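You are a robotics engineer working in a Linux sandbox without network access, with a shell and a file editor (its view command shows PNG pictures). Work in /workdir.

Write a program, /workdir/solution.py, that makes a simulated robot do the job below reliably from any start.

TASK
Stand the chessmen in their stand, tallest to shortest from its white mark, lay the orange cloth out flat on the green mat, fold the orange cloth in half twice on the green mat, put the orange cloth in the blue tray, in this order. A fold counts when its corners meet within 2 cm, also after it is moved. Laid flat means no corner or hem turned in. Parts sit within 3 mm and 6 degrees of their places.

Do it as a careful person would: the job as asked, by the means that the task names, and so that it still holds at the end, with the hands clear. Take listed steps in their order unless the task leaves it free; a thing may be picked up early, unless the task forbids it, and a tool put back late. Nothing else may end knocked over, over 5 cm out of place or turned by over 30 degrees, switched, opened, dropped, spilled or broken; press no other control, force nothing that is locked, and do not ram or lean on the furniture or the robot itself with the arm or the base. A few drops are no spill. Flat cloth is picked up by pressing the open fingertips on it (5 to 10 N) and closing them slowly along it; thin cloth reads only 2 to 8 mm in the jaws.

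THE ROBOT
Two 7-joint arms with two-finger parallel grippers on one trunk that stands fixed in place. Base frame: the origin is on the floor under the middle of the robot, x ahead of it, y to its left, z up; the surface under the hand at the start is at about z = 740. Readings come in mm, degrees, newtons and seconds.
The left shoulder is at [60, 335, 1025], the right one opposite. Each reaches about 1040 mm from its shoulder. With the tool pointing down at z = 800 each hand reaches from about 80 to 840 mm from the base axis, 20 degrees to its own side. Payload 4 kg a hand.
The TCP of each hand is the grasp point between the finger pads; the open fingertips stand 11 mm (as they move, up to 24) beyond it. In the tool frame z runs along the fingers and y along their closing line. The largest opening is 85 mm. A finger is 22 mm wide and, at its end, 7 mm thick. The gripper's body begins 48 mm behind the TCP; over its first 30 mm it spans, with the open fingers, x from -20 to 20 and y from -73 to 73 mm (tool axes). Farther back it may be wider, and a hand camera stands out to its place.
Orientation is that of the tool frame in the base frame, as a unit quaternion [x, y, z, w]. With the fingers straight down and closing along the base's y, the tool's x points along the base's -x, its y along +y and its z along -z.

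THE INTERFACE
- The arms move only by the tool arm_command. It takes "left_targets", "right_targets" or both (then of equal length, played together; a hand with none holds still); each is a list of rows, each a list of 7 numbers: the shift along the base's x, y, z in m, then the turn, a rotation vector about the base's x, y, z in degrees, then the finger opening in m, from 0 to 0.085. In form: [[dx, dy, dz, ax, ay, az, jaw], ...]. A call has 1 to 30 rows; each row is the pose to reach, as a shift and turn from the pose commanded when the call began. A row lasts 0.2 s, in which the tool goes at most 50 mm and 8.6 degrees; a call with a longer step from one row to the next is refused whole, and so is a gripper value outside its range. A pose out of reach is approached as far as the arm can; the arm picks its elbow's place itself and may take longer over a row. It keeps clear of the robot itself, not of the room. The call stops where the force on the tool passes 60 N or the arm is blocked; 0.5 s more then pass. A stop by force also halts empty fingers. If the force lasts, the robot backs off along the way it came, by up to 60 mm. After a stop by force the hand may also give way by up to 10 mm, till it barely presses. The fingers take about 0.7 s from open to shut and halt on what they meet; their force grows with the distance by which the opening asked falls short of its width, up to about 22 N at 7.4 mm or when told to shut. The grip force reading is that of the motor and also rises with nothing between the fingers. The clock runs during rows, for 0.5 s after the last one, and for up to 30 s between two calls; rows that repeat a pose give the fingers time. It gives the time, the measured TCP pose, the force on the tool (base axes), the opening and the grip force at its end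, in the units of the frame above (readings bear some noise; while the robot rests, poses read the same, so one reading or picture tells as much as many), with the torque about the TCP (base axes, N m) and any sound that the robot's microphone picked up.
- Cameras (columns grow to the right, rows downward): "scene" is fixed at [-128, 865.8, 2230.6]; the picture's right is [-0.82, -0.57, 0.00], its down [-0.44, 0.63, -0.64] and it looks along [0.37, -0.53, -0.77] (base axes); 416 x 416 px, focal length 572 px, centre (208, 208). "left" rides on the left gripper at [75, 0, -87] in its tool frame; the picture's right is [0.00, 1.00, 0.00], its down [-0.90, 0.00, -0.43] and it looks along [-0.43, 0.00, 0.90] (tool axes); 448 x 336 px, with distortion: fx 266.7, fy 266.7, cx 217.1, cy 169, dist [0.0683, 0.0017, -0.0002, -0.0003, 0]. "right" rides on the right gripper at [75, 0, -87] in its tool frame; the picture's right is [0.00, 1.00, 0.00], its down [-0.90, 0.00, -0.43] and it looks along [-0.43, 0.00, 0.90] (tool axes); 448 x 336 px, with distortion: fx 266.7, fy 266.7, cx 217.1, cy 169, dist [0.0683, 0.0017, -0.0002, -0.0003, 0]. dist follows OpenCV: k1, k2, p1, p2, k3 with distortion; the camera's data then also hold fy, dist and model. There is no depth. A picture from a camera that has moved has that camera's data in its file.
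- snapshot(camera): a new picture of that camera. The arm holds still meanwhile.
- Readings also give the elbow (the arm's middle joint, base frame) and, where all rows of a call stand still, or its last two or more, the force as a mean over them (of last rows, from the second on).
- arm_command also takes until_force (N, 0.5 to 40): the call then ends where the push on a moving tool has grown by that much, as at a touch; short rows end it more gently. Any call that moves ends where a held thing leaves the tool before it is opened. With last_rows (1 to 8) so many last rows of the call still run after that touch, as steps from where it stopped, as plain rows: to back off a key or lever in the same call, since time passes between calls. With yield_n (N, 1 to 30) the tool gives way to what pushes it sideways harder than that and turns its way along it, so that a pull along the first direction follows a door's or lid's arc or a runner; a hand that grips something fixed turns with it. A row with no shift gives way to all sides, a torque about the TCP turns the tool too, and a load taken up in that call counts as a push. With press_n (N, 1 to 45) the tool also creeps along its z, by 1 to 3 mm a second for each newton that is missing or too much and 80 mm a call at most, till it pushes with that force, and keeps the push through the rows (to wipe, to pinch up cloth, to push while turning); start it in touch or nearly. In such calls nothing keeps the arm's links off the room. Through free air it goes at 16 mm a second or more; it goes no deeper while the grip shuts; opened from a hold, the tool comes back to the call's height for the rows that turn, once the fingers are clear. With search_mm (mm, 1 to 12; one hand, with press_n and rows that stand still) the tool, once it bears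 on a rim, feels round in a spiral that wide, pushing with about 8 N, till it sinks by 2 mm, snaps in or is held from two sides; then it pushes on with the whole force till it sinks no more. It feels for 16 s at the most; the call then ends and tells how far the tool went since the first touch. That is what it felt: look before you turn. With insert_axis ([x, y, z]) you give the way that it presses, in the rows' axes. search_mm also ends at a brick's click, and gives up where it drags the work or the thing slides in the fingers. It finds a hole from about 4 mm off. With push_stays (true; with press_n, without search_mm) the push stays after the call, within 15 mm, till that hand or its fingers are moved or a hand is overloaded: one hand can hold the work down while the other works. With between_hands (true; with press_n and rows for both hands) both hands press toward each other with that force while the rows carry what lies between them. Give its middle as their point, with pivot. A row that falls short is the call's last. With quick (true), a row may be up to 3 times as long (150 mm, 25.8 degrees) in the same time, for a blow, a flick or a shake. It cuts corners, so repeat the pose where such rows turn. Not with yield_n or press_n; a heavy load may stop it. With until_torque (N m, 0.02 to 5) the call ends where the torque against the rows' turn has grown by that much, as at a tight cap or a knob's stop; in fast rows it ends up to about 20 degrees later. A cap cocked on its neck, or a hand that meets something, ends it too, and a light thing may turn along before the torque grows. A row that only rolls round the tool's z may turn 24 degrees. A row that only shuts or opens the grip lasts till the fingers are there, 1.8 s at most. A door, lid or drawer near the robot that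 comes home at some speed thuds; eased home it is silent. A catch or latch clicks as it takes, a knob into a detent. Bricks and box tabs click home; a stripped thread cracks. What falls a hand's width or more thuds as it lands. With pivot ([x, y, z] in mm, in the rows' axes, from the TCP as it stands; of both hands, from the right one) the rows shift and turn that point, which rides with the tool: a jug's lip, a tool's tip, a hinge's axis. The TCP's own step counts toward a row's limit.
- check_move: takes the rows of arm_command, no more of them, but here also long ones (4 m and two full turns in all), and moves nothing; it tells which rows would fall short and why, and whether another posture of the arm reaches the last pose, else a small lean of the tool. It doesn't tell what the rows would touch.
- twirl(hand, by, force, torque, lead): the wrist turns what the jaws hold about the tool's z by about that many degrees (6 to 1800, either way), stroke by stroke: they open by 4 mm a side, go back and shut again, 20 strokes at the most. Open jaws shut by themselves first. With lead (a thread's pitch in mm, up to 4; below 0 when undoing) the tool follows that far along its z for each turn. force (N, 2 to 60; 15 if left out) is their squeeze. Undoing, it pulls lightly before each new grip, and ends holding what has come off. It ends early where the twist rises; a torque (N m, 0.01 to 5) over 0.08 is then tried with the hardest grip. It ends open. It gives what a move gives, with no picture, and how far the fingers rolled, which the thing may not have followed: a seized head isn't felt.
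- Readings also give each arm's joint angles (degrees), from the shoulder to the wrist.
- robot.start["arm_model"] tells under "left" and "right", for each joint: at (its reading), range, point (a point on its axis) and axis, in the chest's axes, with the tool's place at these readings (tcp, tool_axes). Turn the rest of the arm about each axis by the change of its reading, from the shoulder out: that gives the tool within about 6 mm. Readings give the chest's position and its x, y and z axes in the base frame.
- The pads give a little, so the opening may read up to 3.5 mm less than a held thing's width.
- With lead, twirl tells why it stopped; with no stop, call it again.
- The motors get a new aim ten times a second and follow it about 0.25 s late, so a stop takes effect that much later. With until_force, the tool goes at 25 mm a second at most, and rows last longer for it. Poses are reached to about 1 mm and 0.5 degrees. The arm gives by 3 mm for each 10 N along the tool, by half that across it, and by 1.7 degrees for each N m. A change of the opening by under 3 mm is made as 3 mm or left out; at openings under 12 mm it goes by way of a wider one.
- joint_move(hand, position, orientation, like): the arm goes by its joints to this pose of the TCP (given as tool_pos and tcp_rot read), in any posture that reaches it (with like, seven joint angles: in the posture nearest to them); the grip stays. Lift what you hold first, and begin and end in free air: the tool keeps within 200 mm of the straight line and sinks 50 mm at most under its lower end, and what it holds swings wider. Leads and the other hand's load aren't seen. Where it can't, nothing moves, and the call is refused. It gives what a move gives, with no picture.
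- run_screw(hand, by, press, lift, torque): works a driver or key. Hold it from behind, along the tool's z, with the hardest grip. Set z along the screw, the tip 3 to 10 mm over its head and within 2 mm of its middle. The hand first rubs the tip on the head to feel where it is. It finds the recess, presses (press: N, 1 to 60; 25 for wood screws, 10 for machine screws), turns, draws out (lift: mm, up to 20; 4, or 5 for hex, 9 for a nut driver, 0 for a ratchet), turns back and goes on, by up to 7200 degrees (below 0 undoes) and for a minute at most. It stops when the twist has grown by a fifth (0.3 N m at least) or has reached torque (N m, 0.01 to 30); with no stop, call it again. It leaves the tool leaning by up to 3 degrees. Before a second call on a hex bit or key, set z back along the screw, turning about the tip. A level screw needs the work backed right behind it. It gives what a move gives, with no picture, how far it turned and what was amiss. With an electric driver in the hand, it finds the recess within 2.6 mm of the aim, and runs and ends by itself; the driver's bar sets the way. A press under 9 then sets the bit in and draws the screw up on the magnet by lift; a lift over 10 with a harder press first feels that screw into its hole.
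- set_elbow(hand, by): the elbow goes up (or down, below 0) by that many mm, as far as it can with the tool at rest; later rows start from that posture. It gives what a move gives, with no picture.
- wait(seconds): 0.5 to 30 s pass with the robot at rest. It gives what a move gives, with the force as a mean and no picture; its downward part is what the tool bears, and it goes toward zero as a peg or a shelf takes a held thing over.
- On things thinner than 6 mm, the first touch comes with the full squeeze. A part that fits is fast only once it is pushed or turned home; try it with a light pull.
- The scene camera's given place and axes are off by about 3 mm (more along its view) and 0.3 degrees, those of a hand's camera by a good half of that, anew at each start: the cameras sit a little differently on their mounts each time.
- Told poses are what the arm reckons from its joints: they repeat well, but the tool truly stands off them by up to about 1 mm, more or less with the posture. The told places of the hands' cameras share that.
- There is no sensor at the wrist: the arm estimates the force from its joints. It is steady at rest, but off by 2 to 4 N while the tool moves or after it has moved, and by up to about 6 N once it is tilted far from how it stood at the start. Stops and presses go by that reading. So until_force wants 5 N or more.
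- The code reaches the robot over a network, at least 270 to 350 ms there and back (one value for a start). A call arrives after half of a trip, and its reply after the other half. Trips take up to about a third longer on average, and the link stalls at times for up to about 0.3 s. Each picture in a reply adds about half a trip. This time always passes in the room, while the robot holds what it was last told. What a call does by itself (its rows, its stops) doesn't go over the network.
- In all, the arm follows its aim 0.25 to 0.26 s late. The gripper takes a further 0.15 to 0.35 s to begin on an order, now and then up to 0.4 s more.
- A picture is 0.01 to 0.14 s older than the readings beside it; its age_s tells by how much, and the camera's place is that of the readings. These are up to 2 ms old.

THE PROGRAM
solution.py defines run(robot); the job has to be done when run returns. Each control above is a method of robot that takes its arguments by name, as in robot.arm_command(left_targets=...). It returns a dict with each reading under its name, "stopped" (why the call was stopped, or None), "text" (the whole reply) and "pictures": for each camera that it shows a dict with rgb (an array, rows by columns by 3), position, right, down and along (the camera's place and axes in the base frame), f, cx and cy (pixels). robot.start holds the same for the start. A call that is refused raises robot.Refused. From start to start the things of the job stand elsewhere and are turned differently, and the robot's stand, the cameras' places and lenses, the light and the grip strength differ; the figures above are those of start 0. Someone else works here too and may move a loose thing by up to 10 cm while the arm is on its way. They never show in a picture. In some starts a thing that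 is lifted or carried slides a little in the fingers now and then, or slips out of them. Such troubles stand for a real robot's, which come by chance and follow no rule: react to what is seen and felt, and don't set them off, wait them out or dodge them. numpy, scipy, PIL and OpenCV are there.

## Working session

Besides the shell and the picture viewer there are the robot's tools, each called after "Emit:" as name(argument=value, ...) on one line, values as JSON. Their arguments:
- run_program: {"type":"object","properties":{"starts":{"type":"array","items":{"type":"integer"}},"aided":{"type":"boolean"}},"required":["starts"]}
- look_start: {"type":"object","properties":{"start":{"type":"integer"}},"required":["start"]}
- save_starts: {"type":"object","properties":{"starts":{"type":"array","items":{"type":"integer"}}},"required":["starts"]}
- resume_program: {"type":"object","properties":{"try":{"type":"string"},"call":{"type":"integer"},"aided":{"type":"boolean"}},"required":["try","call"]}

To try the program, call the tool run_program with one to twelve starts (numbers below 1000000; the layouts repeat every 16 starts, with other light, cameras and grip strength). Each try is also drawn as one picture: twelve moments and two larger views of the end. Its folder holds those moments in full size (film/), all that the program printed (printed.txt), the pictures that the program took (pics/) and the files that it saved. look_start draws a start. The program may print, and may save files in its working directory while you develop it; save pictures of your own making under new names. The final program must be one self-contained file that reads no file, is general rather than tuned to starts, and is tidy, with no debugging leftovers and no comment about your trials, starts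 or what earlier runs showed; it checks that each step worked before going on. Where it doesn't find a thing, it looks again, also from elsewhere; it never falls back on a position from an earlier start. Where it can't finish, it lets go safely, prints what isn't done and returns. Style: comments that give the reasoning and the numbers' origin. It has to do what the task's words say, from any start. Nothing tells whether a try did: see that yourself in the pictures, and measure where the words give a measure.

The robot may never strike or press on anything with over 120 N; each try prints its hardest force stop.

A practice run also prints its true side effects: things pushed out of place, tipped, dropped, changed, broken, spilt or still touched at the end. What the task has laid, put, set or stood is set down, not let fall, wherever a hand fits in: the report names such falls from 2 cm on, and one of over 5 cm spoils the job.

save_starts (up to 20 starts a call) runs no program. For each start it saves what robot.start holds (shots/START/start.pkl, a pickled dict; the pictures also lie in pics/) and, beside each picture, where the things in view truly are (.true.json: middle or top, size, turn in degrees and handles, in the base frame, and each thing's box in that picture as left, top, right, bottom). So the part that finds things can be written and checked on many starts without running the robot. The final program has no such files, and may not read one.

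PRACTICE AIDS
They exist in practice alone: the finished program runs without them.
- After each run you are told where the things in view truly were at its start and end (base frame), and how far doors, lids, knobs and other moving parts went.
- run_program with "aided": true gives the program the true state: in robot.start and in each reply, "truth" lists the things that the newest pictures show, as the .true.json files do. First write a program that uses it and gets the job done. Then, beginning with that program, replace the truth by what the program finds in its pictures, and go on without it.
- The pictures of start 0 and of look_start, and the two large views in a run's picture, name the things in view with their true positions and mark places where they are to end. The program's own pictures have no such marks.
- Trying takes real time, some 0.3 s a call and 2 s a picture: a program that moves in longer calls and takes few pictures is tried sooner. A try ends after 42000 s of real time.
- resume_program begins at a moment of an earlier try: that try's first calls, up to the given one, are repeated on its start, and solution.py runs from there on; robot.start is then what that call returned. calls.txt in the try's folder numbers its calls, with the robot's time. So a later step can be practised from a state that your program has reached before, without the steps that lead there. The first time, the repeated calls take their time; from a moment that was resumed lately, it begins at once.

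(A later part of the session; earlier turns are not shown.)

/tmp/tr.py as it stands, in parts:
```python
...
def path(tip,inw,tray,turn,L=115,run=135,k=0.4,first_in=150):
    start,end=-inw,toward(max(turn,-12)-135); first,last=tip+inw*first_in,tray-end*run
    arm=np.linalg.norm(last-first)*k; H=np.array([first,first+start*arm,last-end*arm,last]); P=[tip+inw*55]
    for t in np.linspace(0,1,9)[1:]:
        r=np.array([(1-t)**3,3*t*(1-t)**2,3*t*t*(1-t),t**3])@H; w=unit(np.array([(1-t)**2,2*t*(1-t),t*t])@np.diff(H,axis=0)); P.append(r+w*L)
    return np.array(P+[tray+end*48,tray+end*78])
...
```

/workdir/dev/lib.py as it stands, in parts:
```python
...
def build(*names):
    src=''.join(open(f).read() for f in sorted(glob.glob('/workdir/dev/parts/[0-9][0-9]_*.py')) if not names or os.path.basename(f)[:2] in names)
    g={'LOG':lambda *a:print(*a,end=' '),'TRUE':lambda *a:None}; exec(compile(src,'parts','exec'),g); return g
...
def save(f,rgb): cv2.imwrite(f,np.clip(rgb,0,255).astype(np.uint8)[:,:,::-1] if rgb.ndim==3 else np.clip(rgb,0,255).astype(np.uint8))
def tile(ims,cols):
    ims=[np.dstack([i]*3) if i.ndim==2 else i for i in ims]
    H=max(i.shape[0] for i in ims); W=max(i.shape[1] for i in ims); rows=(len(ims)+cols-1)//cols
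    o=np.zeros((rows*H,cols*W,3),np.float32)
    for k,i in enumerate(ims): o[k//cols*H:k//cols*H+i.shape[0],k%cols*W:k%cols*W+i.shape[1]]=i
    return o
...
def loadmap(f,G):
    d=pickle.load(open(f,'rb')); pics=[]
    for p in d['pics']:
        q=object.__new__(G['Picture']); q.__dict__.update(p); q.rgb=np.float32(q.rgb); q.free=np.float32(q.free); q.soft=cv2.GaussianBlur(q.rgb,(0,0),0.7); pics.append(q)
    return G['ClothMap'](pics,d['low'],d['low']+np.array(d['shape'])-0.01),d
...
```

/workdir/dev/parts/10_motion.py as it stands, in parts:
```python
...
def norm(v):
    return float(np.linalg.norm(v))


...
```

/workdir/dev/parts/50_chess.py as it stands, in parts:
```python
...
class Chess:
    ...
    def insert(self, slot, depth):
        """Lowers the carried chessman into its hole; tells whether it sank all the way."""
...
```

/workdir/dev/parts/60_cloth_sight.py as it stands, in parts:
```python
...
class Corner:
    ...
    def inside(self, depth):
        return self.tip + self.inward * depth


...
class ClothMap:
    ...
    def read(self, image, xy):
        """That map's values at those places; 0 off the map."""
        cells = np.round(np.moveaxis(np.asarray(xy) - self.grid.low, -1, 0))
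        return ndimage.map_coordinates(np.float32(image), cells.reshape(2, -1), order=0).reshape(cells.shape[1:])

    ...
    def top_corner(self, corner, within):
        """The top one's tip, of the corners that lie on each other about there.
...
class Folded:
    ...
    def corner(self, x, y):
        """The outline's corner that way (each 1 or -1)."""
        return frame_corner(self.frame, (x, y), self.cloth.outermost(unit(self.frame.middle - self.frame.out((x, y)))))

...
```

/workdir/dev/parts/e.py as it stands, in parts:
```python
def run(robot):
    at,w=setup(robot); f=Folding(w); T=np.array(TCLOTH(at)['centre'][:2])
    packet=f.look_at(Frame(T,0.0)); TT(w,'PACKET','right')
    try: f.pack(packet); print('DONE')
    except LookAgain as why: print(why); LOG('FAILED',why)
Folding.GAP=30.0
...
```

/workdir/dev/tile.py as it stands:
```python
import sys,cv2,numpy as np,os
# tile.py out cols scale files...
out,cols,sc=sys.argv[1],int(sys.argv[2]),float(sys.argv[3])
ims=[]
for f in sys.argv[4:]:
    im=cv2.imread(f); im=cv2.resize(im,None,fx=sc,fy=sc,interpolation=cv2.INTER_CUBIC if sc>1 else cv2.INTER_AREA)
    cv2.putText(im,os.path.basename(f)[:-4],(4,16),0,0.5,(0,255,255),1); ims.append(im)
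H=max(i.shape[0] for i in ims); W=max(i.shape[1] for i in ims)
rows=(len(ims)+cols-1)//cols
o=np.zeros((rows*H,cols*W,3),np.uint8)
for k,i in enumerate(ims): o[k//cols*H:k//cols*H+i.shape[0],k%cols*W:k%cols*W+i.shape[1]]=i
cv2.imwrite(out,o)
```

View /workdir/dev/v.png

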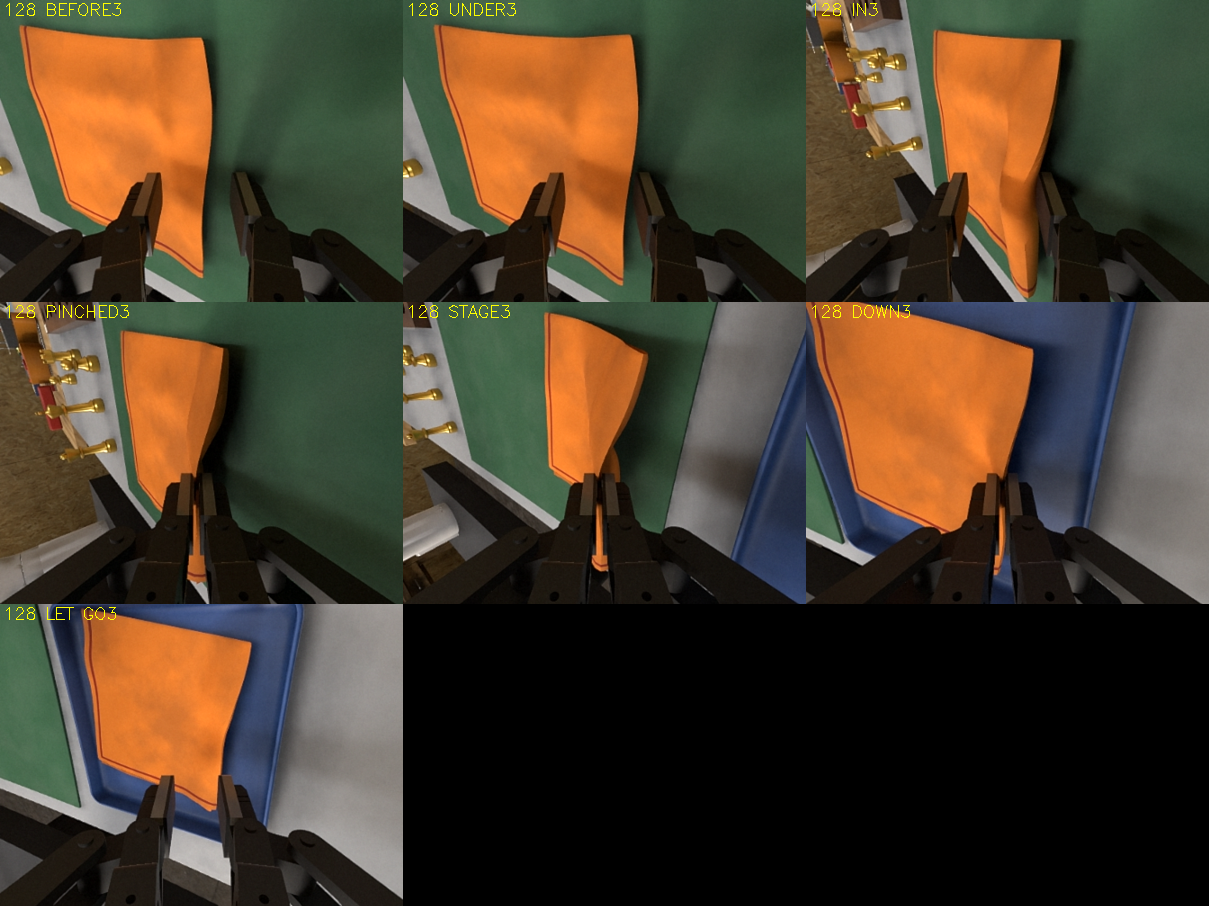

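```bash
cd /workdir && cat dev/lib.py dev/pk.py; grep -l "doesn't show" runs/1[1-2]*/log.txt; grep -h -B4 "doesn't show" runs/11[6-9]*/log.txt runs/12*/log.txt | cut -c1-210
```

```text
import json,glob,sys,os,pickle,re
import numpy as np, cv2
def build(*names):
    src=''.join(open(f).read() for f in sorted(glob.glob('/workdir/dev/parts/[0-9][0-9]_*.py')) if not names or os.path.basename(f)[:2] in names)
    g={'LOG':lambda *a:print(*a,end=' '),'TRUE':lambda *a:None}; exec(compile(src,'parts','exec'),g); return g
def shot(f):
    f=f.rsplit('.',1)[0] if f.endswith(('.png','.json')) else f
    d=json.load(open(f+'.json')); d['rgb']=cv2.imread(f+'.png')[:,:,::-1].copy(); return d
def save(f,rgb): cv2.imwrite(f,np.clip(rgb,0,255).astype(np.uint8)[:,:,::-1] if rgb.ndim==3 else np.clip(rgb,0,255).astype(np.uint8))
def tile(ims,cols):
    ims=[np.dstack([i]*3) if i.ndim==2 else i for i in ims]
    H=max(i.shape[0] for i in ims); W=max(i.shape[1] for i in ims); rows=(len(ims)+cols-1)//cols
    o=np.zeros((rows*H,cols*W,3),np.float32)
    for k,i in enumerate(ims): o[k//cols*H:k//cols*H+i.shape[0],k%cols*W:k%cols*W+i.shape[1]]=i
    return o
np.set_printoptions(precision=1,suppress=True,linewidth=200)
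def survey(run,G):
    out=pickle.load(open(glob.glob(f'/workdir/runs/{run}')[0]+'/survey.pkl','rb'))
    gains={h:G['white_balance']([o[2] for o in out if o[0]==h][:4]) for h in('left','right')}
    pics=[(o[0],G['Picture'](o[2],o[1],gains[o[0]])) for o in out]
    T={}
    for o in out:
        for t in o[3]: T[(t['name'],tuple(t.get('centre',t.get('top'))))]=t
    return pics,list(T.values()),gains
def up(im): return np.ascontiguousarray(im[::-1,::-1])
def draw(m,cs=None,truth=None,G=None):
    a=np.ascontiguousarray(m.rgb.copy()); b=np.dstack([m.stripe*255]*3).astype(np.float32); b[...,2]=np.maximum(b[...,2],m.cloth*90); b=np.ascontiguousarray(b)
    px=lambda p:tuple(int(round(v)) for v in (np.array(p[:2])-m.grid.low)[::-1])
    for c in (m.corners() if cs is None else cs):
        col=(0,255,0) if c.free else (0,255,255)
        for h in c.hems: cv2.line(a,px(c.tip),px(c.tip+h*22),col,1)
        cv2.putText(a,'%.2f'%c.score,px(c.tip+[-4,4]),0,0.45,(255,255,255),1)
    for t in (truth if truth is not None else []):
        for im in(a,b): cv2.circle(im,px(t),4,(255,0,255),1)
    return a,b
def loadmap(f,G):
    d=pickle.load(open(f,'rb')); pics=[]
    for p in d['pics']:
        q=object.__new__(G['Picture']); q.__dict__.update(p); q.rgb=np.float32(q.rgb); q.free=np.float32(q.free); q.soft=cv2.GaussianBlur(q.rgb,(0,0),0.7); pics.append(q)
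    return G['ClothMap'](pics,d['low'],d['low']+np.array(d['shape'])-0.01),d
def draw_outline(m,o,truth=None):
    a=np.ascontiguousarray(m.rgb.copy()*1.25)
    px=lambda p:tuple(int(round(v)) for v in (np.array(p[:2])-m.grid.low)[::-1])
    for p,n,h in zip(o.points,o.inward,o.hem):
        if not h: cv2.circle(a,px(p-n*3),1,(255,0,0),-1)
    for c in o.corners:
        for h in c.hems: cv2.line(a,px(c.tip-c.inward*4),px(c.tip-c.inward*4+h*22),(0,255,0) if c.free else (0,255,255),1)
    for t in (truth if truth is not None else []): cv2.circle(a,px(t),4,(255,0,255),1)
    return a
import sys; sys.path.insert(0,'/workdir/dev')
from lib import *
# pk.py rundirs : crops of every packet map (on the mat and in the tray) with the true corners
G=build(); ims=[]
for d in sys.argv[1:]:
    L=open(d+'/log.txt').read().split('\n'); tag=None
    for l in L:
        m=re.match(r'(LET GO3|LET GO) .* max ([\d.]+)',l)
        if m and float(m.group(2))<100: tag=m.group(1)[-1]+' %.0f'%float(m.group(2))
        m=re.match(r'MAP (\d+) scan',l)
        if m and tag:
            cm,D=loadmap('%s/map_%03d_scan.pkl'%(d,int(m.group(1))),G); T=np.array(D['truth']['own_corners'])
            c=np.round(cm.points.mean(0)-cm.grid.low).astype(int); a=np.pad(cm.rgb,((110,110),(110,110),(0,0)))[c[0]+10:c[0]+210,c[1]+10:c[1]+210]
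            a=cv2.resize(a*1.25,None,fx=1.6,fy=1.6,interpolation=cv2.INTER_CUBIC)
            for k,t in enumerate(T[np.argsort(T[:,2])]):
                q=(t[:2]-cm.grid.low-c+100)*1.6; cv2.circle(a,(int(q[1]),int(q[0])),2,[(0,0,0),(0,255,0),(0,255,255),(255,255,255)][k],-1)
            cv2.putText(a,'%s:%s %s top%.0f'%(d[-3:],m.group(1),tag,D['truth']['top_z']-745),(3,312),0,0.55,(255,255,0),1); ims.append(a); tag=None
save('dev/v.png',tile(ims,6))
runs/116_start118/log.txt
runs/116_start125/log.txt
runs/125_start133/log.txt
  go t605 r [496 2 944] y0 l0 F [0.4 -0.5 -0.2] w85.3
MAP 8 scan t605 open 0.26 [[[469 64] 0.49 F e5] [[474 68] 0.33 F e5]] | [[[479 69 746] [474 63 746] [488 66 751] [489 66 745]] 772.00 0.27]
JUDGE [476.4 67.7] None [151. 155.3] -0.87 [[[479 69 746] [474 63 746] [488 66 751] [489 66 745]] top 772.00 max 15.30 pairs 7.81 [[-10 3 1] [-15 -3 1] [-1 0 6] [0 0 0]]]
plain [151. 155.3] 0.96 0
FOLD FAILED the top layer's corner doesn't show 605.00
--
  go t632 r [347 -26 944] y-0 l0 F [0.3 -1.4 0.5] w85.2
MAP 8 scan t632 open 0.26 [] | [[[335 41 747] [342 32 745] [339 41 754] [335 40 754]] 764.00 0.27]
JUDGE [335.3 39.2] None [153.9 153.8] -6.26 [[[335 41 747] [342 32 745] [339 41 754] [335 40 754]] top 764.00 max 11.40 pairs 9.49 [[-7 9 2] [0 0 0] [-3 9 9] [-7 8 9]]]
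plain [153.9 153.8] 0.96 0
FOLD FAILED the top layer's corner doesn't show 631.50
--
  go t360 r [397 4 944] y0 l0 F [-1.5 0.2 1. ] w85.3
MAP 8 scan t360 open 0.26 [[[384 60] 0.23  e4]] | [[[384 73 747] [386 64 749] [392 65 754] [390 67 745]] 758.00 0.27]
JUDGE [381.5 71.7] None [151.8 154.5] -4.09 [[[384 73 747] [386 64 749] [392 65 754] [390 67 745]] top 758.00 max 11.31 pairs 8.49 [[-6 6 2] [-4 -3 4] [2 -2 9] [0 0 0]]]
plain [151.8 154.5] 0.96 0
FOLD FAILED the top layer's corner doesn't show 360.40
```

```bash
cd /workdir && cat > dev/tc.py <<'E'
import sys; sys.path.insert(0,'/workdir/dev')
from lib import *
# tc.py : top corner finder on all packet maps; caches the maps
G=build(); G['LOG']=lambda *a:None
rows=[]; ims=[]
for d in sys.argv[2:]:
    if not os.path.exists(d+'/log.txt'): continue
    L=open(d+'/log.txt').read().split('\n'); tag=None
    for l in L:
        m=re.match(r'(LET GO3|LET GO) .* max ([\d.]+)',l)
        if m and float(m.group(2))<100: tag=m.group(1)[-1]
        m=re.match(r'MAP (\d+) scan',l)
        if m and tag:
            cm,D=loadmap('%s/map_%03d_scan.pkl'%(d,int(m.group(1))),G); T=np.array(D['truth']['own_corners'])
            f=G['Folded'](cm,0.0); c=f.corner(-1,1); true=np.linalg.norm(T[:,None]-T[None],axis=-1).max()
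            try: top=cm.top_corner(c,40.0); gap=np.linalg.norm(top-c.tip); err=np.linalg.norm(top-T[np.argmax(T[:,2]),:2])
            except G['LookAgain']: top=None; gap=err=-1
            print('%s:%s %s true %.0f gap %.0f err %.0f'%(d[5:],m.group(1),tag,true,gap,err),end=' | ')
            if sys.argv[1]=='all' or top is None or err>8:
                k=np.round(c.inside(22)-cm.grid.low).astype(int); s=(slice(k[0]+60,k[0]+140),slice(k[1]+60,k[1]+140))
                a=cv2.resize(np.pad(cm.rgb,((100,100),(100,100),(0,0)))[s]*1.25,None,fx=2.6,fy=2.6,interpolation=cv2.INTER_CUBIC)
                b=cv2.resize(np.dstack([np.pad(cm.stripe*255,100)[s]]*3).astype(np.float32),None,fx=2.6,fy=2.6,interpolation=cv2.INTER_CUBIC)
                px=lambda t:tuple(int(v) for v in ((t[:2]-cm.grid.low-k+40)*2.6)[::-1])
                for j,t in enumerate(T[np.argsort(T[:,2])]): cv2.circle(a,px(t),2,[(0,0,0),(0,255,0),(0,255,255),(255,255,255)][j],-1)
                if top is not None: cv2.circle(a,px(top),5,(255,0,255),1)
                cv2.putText(b,'%s:%s %s'%(d[-3:],m.group(1),tag),(3,200),0,0.55,(255,255,0),1); ims+=[a,b]
            tag=None
if ims: save('dev/v.png',tile(ims,6))
E
time python3 dev/tc.py bad runs/112* runs/116* runs/125* runs/12[678]*
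```

```text
112_start102:9 O true 16 gap 13 err 3 | 112_start102:10 3 true 12 gap 4 err 1 | 112_start103:18 O true 24 gap 17 err 4 | 112_start106:8 O true 17 gap 4 err 3 | 112_start106:9 3 true 12 gap 2 err 3 | 112_start107:10 O true 24 gap 2 err 20 | 112_start109:12 O true 53 gap 40 err 3 | 112_start110:10 O true 17 gap 2 err 3 | 112_start96:8 O true 12 gap 6 err 3 | 112_start96:9 3 true 14 gap 3 err 1 | 112_start97:10 O true 17 gap 4 err 3 | 112_start97:11 3 true 14 gap 2 err 3 | 112_start98:8 O true 20 gap 9 err 3 | 112_start98:9 3 true 19 gap 3 err 2 | 112_start99:11 O true 22 gap 11 err 2 | 112_start99:12 3 true 16 gap 1 err 0 | 116_start111:10 O true 25 gap 20 err 2 | 116_start111:27 O true 12 gap 7 err 1 | 116_start111:28 3 true 17 gap 7 err 2 | 116_start112:8 O true 8 gap 3 err 3 | 116_start112:9 3 true 9 gap 2 err 3 | 116_start113:15 O true 22 gap 1 err 3 | 116_start113:16 3 true 29 gap 20 err 4 | 116_start115:24 O true 20 gap 9 err 1 | 116_start115:25 3 true 18 gap 8 err 4 | 116_start116:22 O true 38 gap 2 err 4 | 116_start116:23 3 true 13 gap 2 err 4 | 116_start117:10 O true 13 gap 7 err 0 | 116_start117:11 3 true 11 gap 6 err 1 | 116_start118:8 O true 15 gap -1 err -1 | 116_start118:22 O true 13 gap 4 err 4 | 116_start118:23 3 true 15 gap 14 err 11 | 116_start120:25 O true 18 gap 11 err 2 | 116_start120:26 3 true 10 gap 6 err 2 | 116_start122:9 O true 14 gap 2 err 2 | 116_start122:10 3 true 13 gap 3 err 3 | 116_start124:14 O true 20 gap 5 err 3 | 116_start124:15 3 true 14 gap 4 err 3 | 116_start125:8 O true 14 gap -1 err -1 | 116_start125:24 O true 25 gap 2 err 13 | 116_start125:25 3 true 25 gap 9 err 0 | 125_start128:14 O true 16 gap 14 err 1 | 125_start128:29 O true 17 gap 10 err 2 | 125_start128:30 3 true 22 gap 5 err 1 | 125_start129:8 O true 15 gap 9 err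 3 | 125_start129:9 3 true 17 gap 13 err 2 | 125_start130:13 O true 23 gap 23 err 22 | 125_start131:11 O true 21 gap 16 err 4 | 125_start132:8 O true 15 gap 5 err 2 | 125_start132:9 3 true 17 gap 2 err 2 | 125_start133:8 O true 13 gap -1 err -1 | 125_start133:28 O true 27 gap 20 err 3 | 125_start134:9 O true 17 gap 14 err 2 | 125_start135:11 O true 14 gap 9 err 3 | 125_start135:12 3 true 13 gap 1 err 3 | 125_start137:14 O true 17 gap 6 err 5 | 125_start137:15 3 true 49 gap 41 err 10 | 125_start137:31 O true 30 gap 10 err 10 | 125_start138:9 O true 12 gap 2 err 1 | 125_start138:10 3 true 22 gap 20 err 2 | 125_start138:21 O true 33 gap 5 err 2 | 125_start138:22 3 true 8 gap 2 err 3 | 125_start141:13 O true 17 gap 7 err 2 | 125_start141:14 3 true 21 gap 17 err 1 | 125_start141:26 O true 9 gap 2 err 2 | 125_start141:27 3 true 10 gap 1 err 1 | 125_start143:14 O true 18 gap 13 err 14 | 125_start143:15 3 true 21 gap 11 err 14 | 126_start128:3 O true 12 gap 4 err 2 | 126_start128:4 3 true 27 gap 22 err 24 | 127_start128:2 O true 11 gap 7 err 2 | 128_start128:2 3 true 11 gap 4 err 2 | 
real	0m4.366s
user	0m3.979s
sys	0m0.303s
```

View /workdir/dev/v.png

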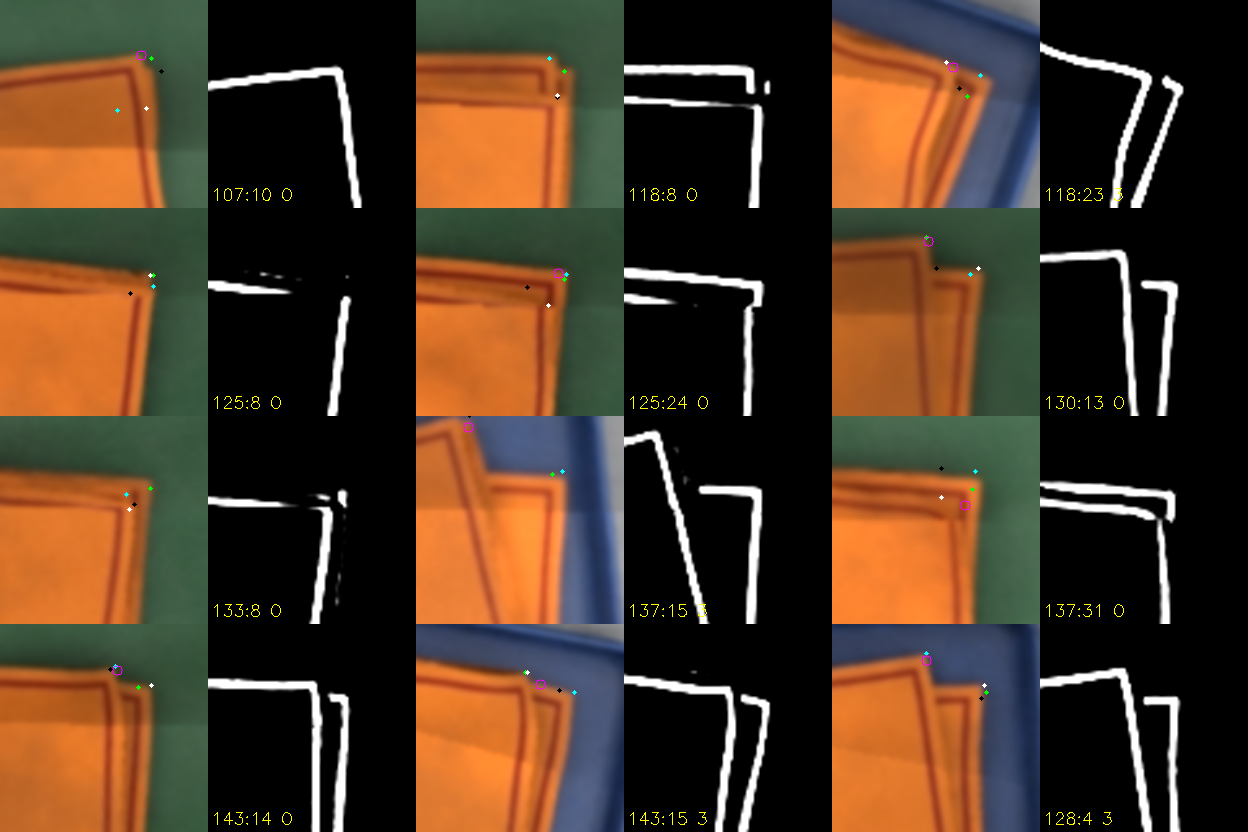

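```bash
cd /workdir && for n in 128 130 131 133 134 137 138 141; do echo "== $n"; grep "^OUTLINE\|^FOLD FAILED\|^LOOK AGAIN\|^lay\|^kite\|^slide\|^FLAT\|^MISSED" runs/125_start$n/log.txt | awk '/^OUTLINE/{printf "o%s ",$2; next} /^lay/{printf "lay%d ",$3; next} /^kite/{printf "K "; next} /^slide/{printf "s"; next} /^FLAT/{printf "FLAT%d ",$2; next} /^MISSED/{printf "miss "; next} {printf "[%s] ",$0}'; echo; done
```

```text
== 128
o0.29 [LOOK AGAIN the cloth isn't where it was] o0.29 [LOOK AGAIN the cloth isn't where it was] o0.29 [LOOK AGAIN the cloth isn't where it was] o0.29 K o0.53 lay202 o0.93 sssso0.97 FLAT325 [FOLD FAILED the packet isn't in the fingers 495.30] o0.25 K o0.37 K o0.59 lay243 o0.89 lay192 o0.92 lay204 o0.97 sssso0.98 lay193 o0.98 sssso0.99 FLAT1039 
== 130
o0.30 miss K o0.64 miss K miss o0.61 lay201 o0.96 sssso0.97 lay200 o0.97 sssso0.99 FLAT474 [FOLD FAILED the second fold isn't neat 621.30] o0.27 K o0.30 K o0.28 [LOOK AGAIN stopped in row 8 (right hand): the held thing left the tool; the commanded pose is now the measured one] o0.19 K [LOOK AGAIN there is no room beside the right hand] o0.23 K K o0.29 K o0.26 K o0.26 K 
== 131
o0.35 miss K o0.49 miss lay203 o0.87 lay199 o0.90 lay176 o0.88 lay200 o0.98 sssso0.99 FLAT396 [FOLD FAILED the second fold isn't neat 540.80] o0.27 K o0.48 lay225 o0.35 [LOOK AGAIN the cloth isn't where it was] o0.36 K o0.56 K o0.55 lay202 o0.95 lay200 o0.93 lay204 o0.95 lay201 o0.93 lay205 o0.93 lay202 o0.93 lay200 o0.94 lay198 o0.93 lay199 
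== 133
o0.31 K o0.56 lay189 o0.98 sssso0.99 FLAT217 [FOLD FAILED the top layer's corner doesn't show 360.40] o0.26 K o0.32 K o0.32 lay229 o0.52 K o0.56 lay222 o0.76 lay208 o0.99 sssso0.98 lay203 o1.00 sssso1.00 lay212 o1.01 sssso1.01 FLAT1081 [FOLD FAILED the second fold isn't neat 1226.20] o0.27 miss K 
== 134
o0.32 K o0.54 lay177 o0.84 lay199 o0.98 sssso1.00 FLAT285 [FOLD FAILED the packet isn't in the fingers 471.60] o0.25 K o0.34 K [LOOK AGAIN the cloth isn't all on the mat] o0.28 K [LOOK AGAIN the cloth isn't all on the mat] o0.30 K o0.29 K o0.32 K [LOOK AGAIN the cloth isn't all on the mat] o0.30 K o0.30 K [LOOK AGAIN the cloth isn't all on the mat] o0.65 lay198 
== 137
o0.28 K [LOOK AGAIN there is no room beside the right hand] o0.23 K K o0.53 lay210 o0.67 lay203 o0.95 sssso0.98 FLAT388 [FOLD FAILED the cloth doesn't lie folded in the tray 590.70] o0.27 K o0.34 miss miss miss [LOOK AGAIN the fingers took no cloth] o0.34 K o0.32 lay201 o0.48 lay241 o0.94 sssso0.96 lay197 o0.97 sssso0.98 FLAT1145 
== 138
o0.34 K o0.69 lay183 o0.89 lay198 o0.97 sssso0.98 FLAT271 [FOLD FAILED the cloth doesn't lie folded in the tray 473.20] o0.26 miss K o0.54 lay197 o0.69 lay199 o0.74 lay180 o0.84 lay200 o0.95 sssso0.98 FLAT859 
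== 141
o0.24 K K [LOOK AGAIN the cloth isn't in the fingers] o0.30 K o0.63 lay179 o0.95 sssso0.97 FLAT392 [FOLD FAILED the cloth doesn't lie folded in the tray 604.40] o0.26 K K o0.59 lay224 o0.88 lay199 o0.91 lay197 o0.98 sssso1.00 FLAT978 
```

```bash
cd /workdir && grep "^OUTLINE 0.9\|^OUTLINE 1\|^FLAT" runs/125_start{131,128,130,133,137}/log.txt | cut -c15-140; ls runs/125_start131/*.jpg | tail -8 | tr '\n' ' '; python3 dev/tile.py dev/v.png 4 0.65 $(ls runs/125_start131/map*scan.jpg | tail -8)
```

```text
131/log.txt:OUTLINE 0.90 [[274.4 296.3 272.9 272.6] [-15. 15.3 -3.4 2.5] 81 -24.40]
131/log.txt:OUTLINE 0.98 [[295.6 285.7 300.7 293.3] [4.2 2.5 3.9 2.9] 0 -19.03]
131/log.txt:OUTLINE 0.99 [[296.4 290.3 298.7 294.6] [3. 2.6 3.2 3.2] 0 -19.00]
131/log.txt:FLAT 396.50
131/log.txt:OUTLINE 0.95 [[295.7 281.6 286.6 301.1] [4.9 2.7 -2.4 5.1] 79 -8.28]
131/log.txt:OUTLINE 0.93 [[297. 286.4 270.3 293. ] [4. 4.1 -9.8 4.1] 111 -19.00]
131/log.txt:OUTLINE 0.95 [[294.3 277.7 284.3 297.1] [5. 1.9 -5. 2. ] 60 -22.26]
131/log.txt:OUTLINE 0.93 [[294.3 282.3 296.7 292.3] [6.7 2.3 7.3 3.5] 76 -28.00]
131/log.txt:OUTLINE 0.93 [[289.2 273.7 295.6 285.8] [-5.9 2.4 3.7 4.3] 128 -19.06]
131/log.txt:OUTLINE 0.93 [[291.6 283.8 280.4 292.4] [4.2 -0.1 2.5 6.2] 136 -25.00]
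131/log.txt:OUTLINE 0.94 [[294.3 274.1 285.6 297.1] [5.3 2.9 -4.6 3.4] 65 -24.42]
131/log.txt:OUTLINE 0.93 [[289.5 286.4 280.4 291. ] [4.9 -0. 2.2 5.7] 127 -8.00]
128/log.txt:OUTLINE 0.93 [[296.5 285.5 275.3 271.5] [2.9 1.6 0.7 -11.5] 0 -3.00]
128/log.txt:OUTLINE 0.97 [[290.8 286.4 291.2 288.4] [0.5 1.4 -0.2 -0.1] 0 -9.00]
128/log.txt:FLAT 325.90
128/log.txt:OUTLINE 0.92 [[297.4 277.5 249.8 287.2] [7.7 3.7 -3.6 9.7] 18 -10.26]
128/log.txt:OUTLINE 0.97 [[294.1 285.6 295.5 292. ] [5.5 14.1 1.8 5.2] 0 -21.00]
128/log.txt:OUTLINE 0.98 [[294.5 290.3 295.7 293.6] [4. 13. 2. 4.3] 0 -19.09]
128/log.txt:OUTLINE 0.98 [[293.9 289.8 296.6 292.9] [9.8 3.8 2.6 1.9] 0 -25.00]
128/log.txt:OUTLINE 0.99 [[294.1 290.2 297.7 294.2] [3.7 2.9 2.9 1.9] 0 -24.00]
128/log.txt:FLAT 1039.80
130/log.txt:OUTLINE 0.96 [[293.6 280.6 290. 297.8] [7.4 -0.1 2.6 3.8] 0 -27.00]
130/log.txt:OUTLINE 0.97 [[290.8 282.3 293.5 300.3] [5.5 0.6 1.4 3.5] 0 -20.10]
130/log.txt:OUTLINE 0.97 [[289.1 282.1 294.6 295.3] [1.6 0.3 2.9 1.6] 0 -18.77]
130/log.txt:OUTLINE 0.99 [[293.7 289.1 297.3 295.3] [1.2 1. 2.9 3.1] 0 -17.00]
130/log.txt:FLAT 474.60
133/log.txt:OUTLINE 0.98 [[295.3 286.7 298.9 290.3] [7.7 0.5 2.3 2.1] 0 -19.00]
133/log.txt:OUTLINE 0.99 [[295.3 290.7 298.9 292.5] [6.5 0.7 2.8 2.8] 0 -19.62]
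133/log.txt:FLAT 217.10
133/log.txt:OUTLINE 0.99 [[294. 301. 296.4 295.9] [6.8 10.3 4.6 17.2] 0 -20.34]
133/log.txt:OUTLINE 0.98 [[294.5 292.5 294.8 293.2] [6.1 3.2 2.7 22.2] 0 2.78]
133/log.txt:OUTLINE 1.00 [[298.7 305.4 297.6 296.7] [11.8 14.3 21.3 1.2] 0 -20.83]
133/log.txt:OUTLINE 1.00 [[299.1 306.4 297.8 296.5] [9.4 13.5 13.4 1.4] 0 -20.77]
133/log.txt:OUTLINE 1.01 [[297. 296.2 296.9 296.9] [6. 4.1 2.7 9.3] 0 -18.00]
133/log.txt:OUTLINE 1.01 [[297.8 297. 299.4 297. ] [5.4 2.2 3. 4.9] 0 -17.00]
133/log.txt:FLAT 1081.70
137/log.txt:OUTLINE 0.95 [[288.8 282.3 296.6 286.9] [4.4 2.8 2.8 6.1] 0 -27.00]
137/log.txt:OUTLINE 0.98 [[294.5 290.4 297.2 289.6] [-0.2 3.1 3.6 3.2] 0 -22.00]
137/log.txt:FLAT 388.40
137/log.txt:OUTLINE 0.94 [[290.3 284.7 288.5 269. ] [6.1 5.5 -1.1 5.8] 15 -9.00]
137/log.txt:OUTLINE 0.96 [[295.3 291.7 296.2 269.5] [2.1 4.9 2.1 3.1] 20 -3.02]
137/log.txt:OUTLINE 0.97 [[293.6 289. 297. 289.2] [1.9 16.6 2.8 2.1] 0 -17.67]
137/log.txt:OUTLINE 0.98 [[295.4 289.9 296. 290. ] [1.7 7.5 2.5 0.9] 0 -17.76]
137/log.txt:FLAT 1145.30
runs/125_start131/map_025_scan.jpg runs/125_start131/map_026_scan.jpg runs/125_start131/map_027_scan.jpg runs/125_start131/map_028_scan.jpg runs/125_start131/map_029_scan.jpg runs/125_start131/map_030_scan.jpg runs/125_start131/map_031_scan.jpg runs/125_start131/map_032_scan.jpg 
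```

View /workdir/dev/v.png

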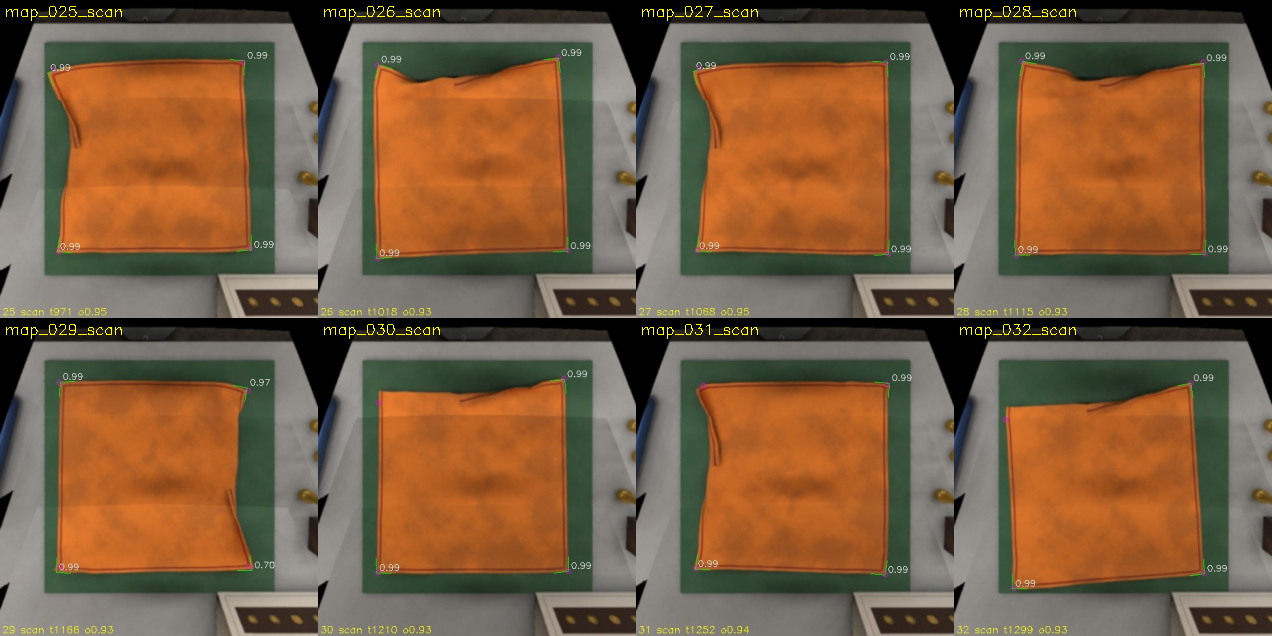

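```bash
cd /workdir && cat dev/parts/25_room.py | sed -n 40,75p; cat dev/parts/r5.py dev/parts/run.py dev/sm.py; grep -n "def \|raise" dev/parts/50_chess.py
```

```text
    The foot is a line as long as the leaflet is wide, with paper behind it and none in front."""
    grid = Grid(*WORK_AREA, 4.0)
    sheet, best = grid.mean(pictures, paper, TABLE), (None, 0.15)
    offsets = np.moveaxis(np.mgrid[-56:57, -56:57], 0, -1) * grid.step
    for turn in range(-30, 31, 2):
        ahead, along = np.moveaxis(Frame((0, 0), turn).within(offsets), -1, 0)
        behind, before = [(np.abs(ahead - middle) <= half) & (np.abs(along) < LEAFLET_WIDTH / 2)
                          for middle, half in ((10, 5), (-22, 25))]
        match = cv2.filter2D(sheet, -1, np.float32(behind / behind.sum() - before / before.sum()),
                             borderType=cv2.BORDER_CONSTANT)
        cell = np.unravel_index(np.argmax(match), match.shape)
        if match[cell] > best[1]:
            best = (Frame(grid.place(cell), turn), match[cell])
    return best[0]


def leaflet_points(leaflet):
    if leaflet is None:
        return np.zeros((0, 3))
    rise, along = np.meshgrid(np.arange(0.0, LEAFLET_HEIGHT + 1, 13.0), np.linspace(-0.52, 0.52, 30) * LEAFLET_WIDTH)
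    return leaflet.out(np.stack([rise / math.tan(math.radians(LEAFLET_SLOPE)), along, TABLE + rise], -1).reshape(-1, 3))


def clearance(pose, points):
    """The least gap between the hand and those points; below 0 where it would meet them."""
    if not len(points):
        return math.inf
    x, y, z = ((points - pose.p) @ pose.axes).T
    back, half = tip_length(pose.jaw) - z, pose.jaw / 2
    # Half widths of the fingers, their links, the gripper's body and the wrist, going back from the fingertips.
    steps = (0.0, 25.0, 45.0, 60.0, 100.0, 130.0)
    gripper = np.array([np.abs(x) - np.interp(back, steps, (11, 11, 20, 20, 38, 50)),
                        np.abs(y) - np.interp(back, steps, (half + 8, half + 14, half + 32, half + 45, 73, 50)), -back])
    camera = np.array([np.abs(x - 60.0) - 40.0, np.abs(y) - 35.0, np.abs(z + 100.0) - 30.0])
    return min(float((np.linalg.norm(np.maximum(box, 0.0), axis=0) + np.minimum(box.max(axis=0), 0.0)).min())
               for box in (gripper, camera))
LIMIT=1300
_scan=ClothWork.scan
def _s(self,*a):
    if self.at.read['clock']>LIMIT: raise GiveUp('time')
    return _scan(self,*a)
ClothWork.scan=_s
def run(robot):
    at,w=setup(robot)
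    try: do_cloth(w,set()); print('DONE')
    except GiveUp as e: print(e)
    at.go_home(*HANDS)
LIMIT=1700
_scan=ClothWork.scan
def _s(self,*a):
    if self.at.read['clock']>LIMIT: raise GiveUp('time')
    return _scan(self,*a)
ClothWork.scan=_s
import sys,re
# sm.py rundirs : the folding's key lines, short
for d in sys.argv[1:]:
    L=open(d+'/log.txt').read().split('\n'); out=[]
    k=[i for i,l in enumerate(L) if l.startswith(('FLAT','HALF'))]
    if not k: print('==',d[5:],'never flat'); continue
    for l in L[k[0]:]:
        m=re.match(r'(UP|DOWN3|DOWN|LET GO3|LET GO|PINCHED H|PINCHED C|PINCHED3|STAGE3) c(\d+) (\S+) (\S+) (.*)',l)
        if m:
            t=m.group(1); r=m.group(5); mx=re.search(r'top (\S+) max (\S+) pairs ([\d.]+)(.*)\]$',r)
            if t in('UP','DOWN','DOWN3','STAGE3') or not mx: continue
            if t=='PINCHED H': out.append('H w%s'%m.group(3)[:3])
            elif t=='PINCHED C': out.append('C w%s'%m.group(4)[:3])
            elif t=='PINCHED3': out.append('B w%s/%s'%(m.group(3)[:3],m.group(4)[:3]))
            elif float(mx.group(2))>200:
                import numpy as np
                P=np.array(re.findall(r'-?\d+',r[:r.index(' top')]),float).reshape(4,3); P=P[np.argsort(P[:,1])]; o=[]
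                for a in (P[:2],P[2:]): a=a[np.argsort(a[:,2])]; o.append('%d,%d'%tuple(a[1,:2]-a[0,:2]))
                out.append('F1 '+' '.join(o))
            else:
                import numpy as np
                P=np.array(re.findall(r'-?\d+',r[:r.index(' top')]),float).reshape(4,3); P=P[np.argsort(P[:,2])]
                out.append('\n     %s %.0f '%('F2' if t=='LET GO' else 'TRAY',float(mx.group(2)))+' '.join('%d,%d,%d'%tuple(p-[*P[0,:2],745]) for p in P))
        elif l.startswith('GAPS'): out.append('g%.0f'%(sum(map(float,re.findall(r'-?[\d.]+',l)[:4]))/4))
        elif l.startswith('bite'): out.append('t'+re.findall(r'-?[\d.]+',l)[-1].split('.')[0])
        elif l.startswith('plain'): out.append(l[6:].replace('.00',''))
        elif re.match(r'(lies on|REFUSED|IN TRAY|FOLD FAILED|FAILED|MISSED|SYM)',l) or (l.startswith('    >') and k): out.append(l[:90])
        elif l.startswith('FLAT'): out.append('\n   ')
    print('==',d[5:],' | '.join(out))
13:    def __init__(self, station):
19:    def hole(self, slot):
23:    def seated(self, slot):
27:    def others(self, slot):
30:    def obstacles(self, slot=None):
35:    def ground(self, xy):
39:    def find_stand(self, turn):
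43:            raise LookAgain("the stand isn't in view")
47:    def take_stock(self, turn):
73:    def may_be_man(self, xy):
80:    def go(self, *way, **options):
83:            raise LookAgain(stopped)
85:    def touch_down(self, pose):
89:            raise LookAgain(stopped)
92:    def grip(self):
96:            raise LookAgain("no chessman is in the fingers")
99:    def let_go(self):
105:    def roomiest(self, poses, slot, cost):
110:    def yaws(self, xy):
113:    def look_at_slant(self, sole, soles):
115:        def in_line(pose):
123:    def look_at_row(self, along):
130:    def look_down(self, man):
139:    def pick(self, slot):
143:        def grasp(man, yaw):
155:            raise LookAgain(f"the {man.kind} isn't where it was")
163:    def over_hole(self, slot, depth, rise):
170:    def follow_stand(self, slot, depth):
184:    def insert(self, slot, depth):
206:    def free_places(self, slot):
212:    def set_aside(self, slot, depth):
221:    def seat(self, slot):
239:        raise LookAgain(f"the {ROW[slot]} doesn't go into its hole")
243:    def raising(self, man, slot):
262:    def carry_lying(self, slot):
263:        """Lays a lying chessman on the mat, turned so that there is room to raise it."""
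286:        raise LookAgain(f"there is no room to raise the {man.kind}")
288:    def stand_up(self, slot):
296:                raise LookAgain(f"the {man.kind} isn't where it lay")
307:            TRUE(self.at, "raised", man.kind)
314:            raise LookAgain(f"the {ROW[slot]} still lies")
316:    def run(self):
330:        raise GiveUp("the chessmen aren't all in their stand")
```

```bash
cd /workdir && sed -n 225,330p dev/parts/50_chess.py
```

```text
                self.stand_up(other)
                self.set_aside(other, self.pick(other))
        for _ in range(3):
            self.stand_up(slot)
            depth = self.pick(slot)
            try:
                self.follow_stand(slot, depth)
                if self.insert(slot, depth):
                    self.let_go()
                    self.row[slot] = Man(ROW[slot], self.hole(slot))
                    return
            finally:
                if self.at.jaw[self.HAND] == 0.0 and self.at.width(self.HAND) > 8.0:
                    self.set_aside(slot, depth)
        raise LookAgain(f"the {ROW[slot]} doesn't go into its hole")

    # -- Chessmen that have fallen over

    def raising(self, man, slot):
        """The poses to take a lying chessman at 45 degrees and to stand it down at 45 degrees the other way;
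        None where there is no room for them. The camera is on the foot's side, where it stays off the table."""
        way, collar = unit(man.axis[:2]), man.at(COLLAR[man.kind])
        low, high = yaw_range(self.HAND, collar)
        yaw, ground = low + (heading(way) - low) % 360.0, float(self.at.ground(collar))
        # The pads' lowest corner, 8 mm from the fingertips' middle at this lean, goes right under the collar.
        take = Pose((0, 0, 0), yaw, way * 45.0, 18.0).with_tips(collar[:2] - way * 8.0, ground + 1.5).but(jaw=self.JAW)
        put = take.but(lean=-take.lean, p=(0, 0, 0))
        put = put.but(p=np.append(collar[:2], ground) - put.axes @ take.axes.T @ (man.sole - take.p))
        level = abs(man.middle[2] - ground - LYING_AXIS) < 5.0 and abs(self.at.past_mat(collar)) > 20.0
        if not (level and low + 45.0 < yaw < high - 45.0):
            return None
        poses, obstacles = (take, take.but(lean=(0, 0)), put), self.obstacles(slot)
        if all(strain(self.HAND, pose.but(by=UP * rise)) < 0 and clearance(pose, obstacles) > 8.0
               for pose in poses for rise in (0.0, 100.0)):
            return take, put
        return None

    def carry_lying(self, slot):
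        """Lays a lying chessman on the mat, turned so that there is room to raise it."""
        man = self.row[slot]
        grasps = [Pose((0, 0, 0), yaw + askew, jaw=self.JAW).with_tips(man.at(along)[:2], man.middle[2] - LYING_AXIS + 3.0)
                  for yaw in yaws_closing_along(self.HAND, man.middle, across(man.axis))
                  for askew in (0.0, -15.0, 15.0) for along in (COLLAR[man.kind], 8.0)]
        grasp = self.roomiest(grasps, slot, lambda pose: grasps.index(pose) % 6 / 10)
        TRUE(self.at, "carry", man.kind, grasp.p, grasp.yaw, clearance(grasp, self.obstacles(slot)))
        self.go(grasp.with_tips(grasp.p[:2], self.CLEAR), grasp.but(by=UP * 22.0))
        self.go(self.touch_down(grasp).but(by=UP))
        held = self.grip()
        # The jaws have squared it, so it now lies along the tool.
        foot_first = toward(held.yaw) @ man.axis[:2] > 0
        for xy in self.free_places(slot):
            for yaw in sorted(self.yaws(xy)[::3], key=lambda yaw: abs(yaw - held.yaw)):
                way = toward(yaw) * (1 if foot_first else -1)
                laid = Man(man.kind, (*(xy - way * norm((grasp.p - man.sole)[:2])), MAT_TOP + LYING_AXIS), (*way, 0.0))
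                if all(self.raising(Man(man.kind, laid.sole, (*toward(heading(way) + roll), 0.0)), slot) for roll in (-15, 15)):
                    down = held.but(yaw=yaw, jaw=18.0).with_tips(xy, MAT_TOP).but(jaw=0.0)
                    self.go(held.with_tips(held.p[:2], self.CLEAR + 10.0), down.with_tips(xy, self.CLEAR + 10.0), down.but(by=UP * 14.0))
                    self.touch_down(down)
                    self.let_go()
                    self.row[slot] = laid
                    return
        raise LookAgain(f"there is no room to raise the {man.kind}")

    def stand_up(self, slot):
        for _ in range(3):
            man = self.row[slot]
            if not man.lies:
                return
            man, _, share = fit_lying([man.kind], man, [Evidence(self.look_down(man), man, self.others(slot))])
            TRUE(self.at, "lies", man.kind, man.middle, man.axis, share)
            if share < 0.6:
                raise LookAgain(f"the {man.kind} isn't where it lay")
            self.row[slot], poses = man, self.raising(man, slot)
            if poses is None:
                self.carry_lying(slot)
                continue
            take, put = poses
            self.go(take.but(by=UP * 105.0), take.but(by=UP * 22.0))
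            self.go(self.touch_down(take).but(by=UP * 0.5))
            self.grip()
            take, put = take.but(jaw=0.0), put.but(jaw=0.0)
            self.go(take.but(by=UP * 70.0), put.but(by=UP * 40.0), put.but(by=UP * 12.0), step=25.0)
            TRUE(self.at, "raised", man.kind)
            self.touch_down(put.but(by=-UP * 6.0))
            TRUE(self.at, "put", man.kind, self.at.pose(self.HAND).p[2] - put.p[2])
            self.let_go()
            xy = man.at(COLLAR[man.kind])[:2]
            self.row[slot] = Man(man.kind, (*xy, self.at.ground(xy)))
        if self.row[slot].lies:
            raise LookAgain(f"the {ROW[slot]} still lies")

    def run(self):
        """Each turn begins with a fresh look, so the last one checks the finished row."""
        for turn in range(16):
            try:
                self.take_stock(turn)
                left = [slot for slot in range(len(ROW)) if not self.seated(slot)]
                if not left:
                    return
                # Fallen ones come last, when the others are out of the way.
                for slot in sorted((slot for slot in left if self.row[slot]), key=lambda slot: self.row[slot].lies):
                    self.seat(slot)
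            except LookAgain as why:
                TRUE(self.at, "LOOK AGAIN %s" % why, "brass")
                self.let_go()
        raise GiveUp("the chessmen aren't all in their stand")
```

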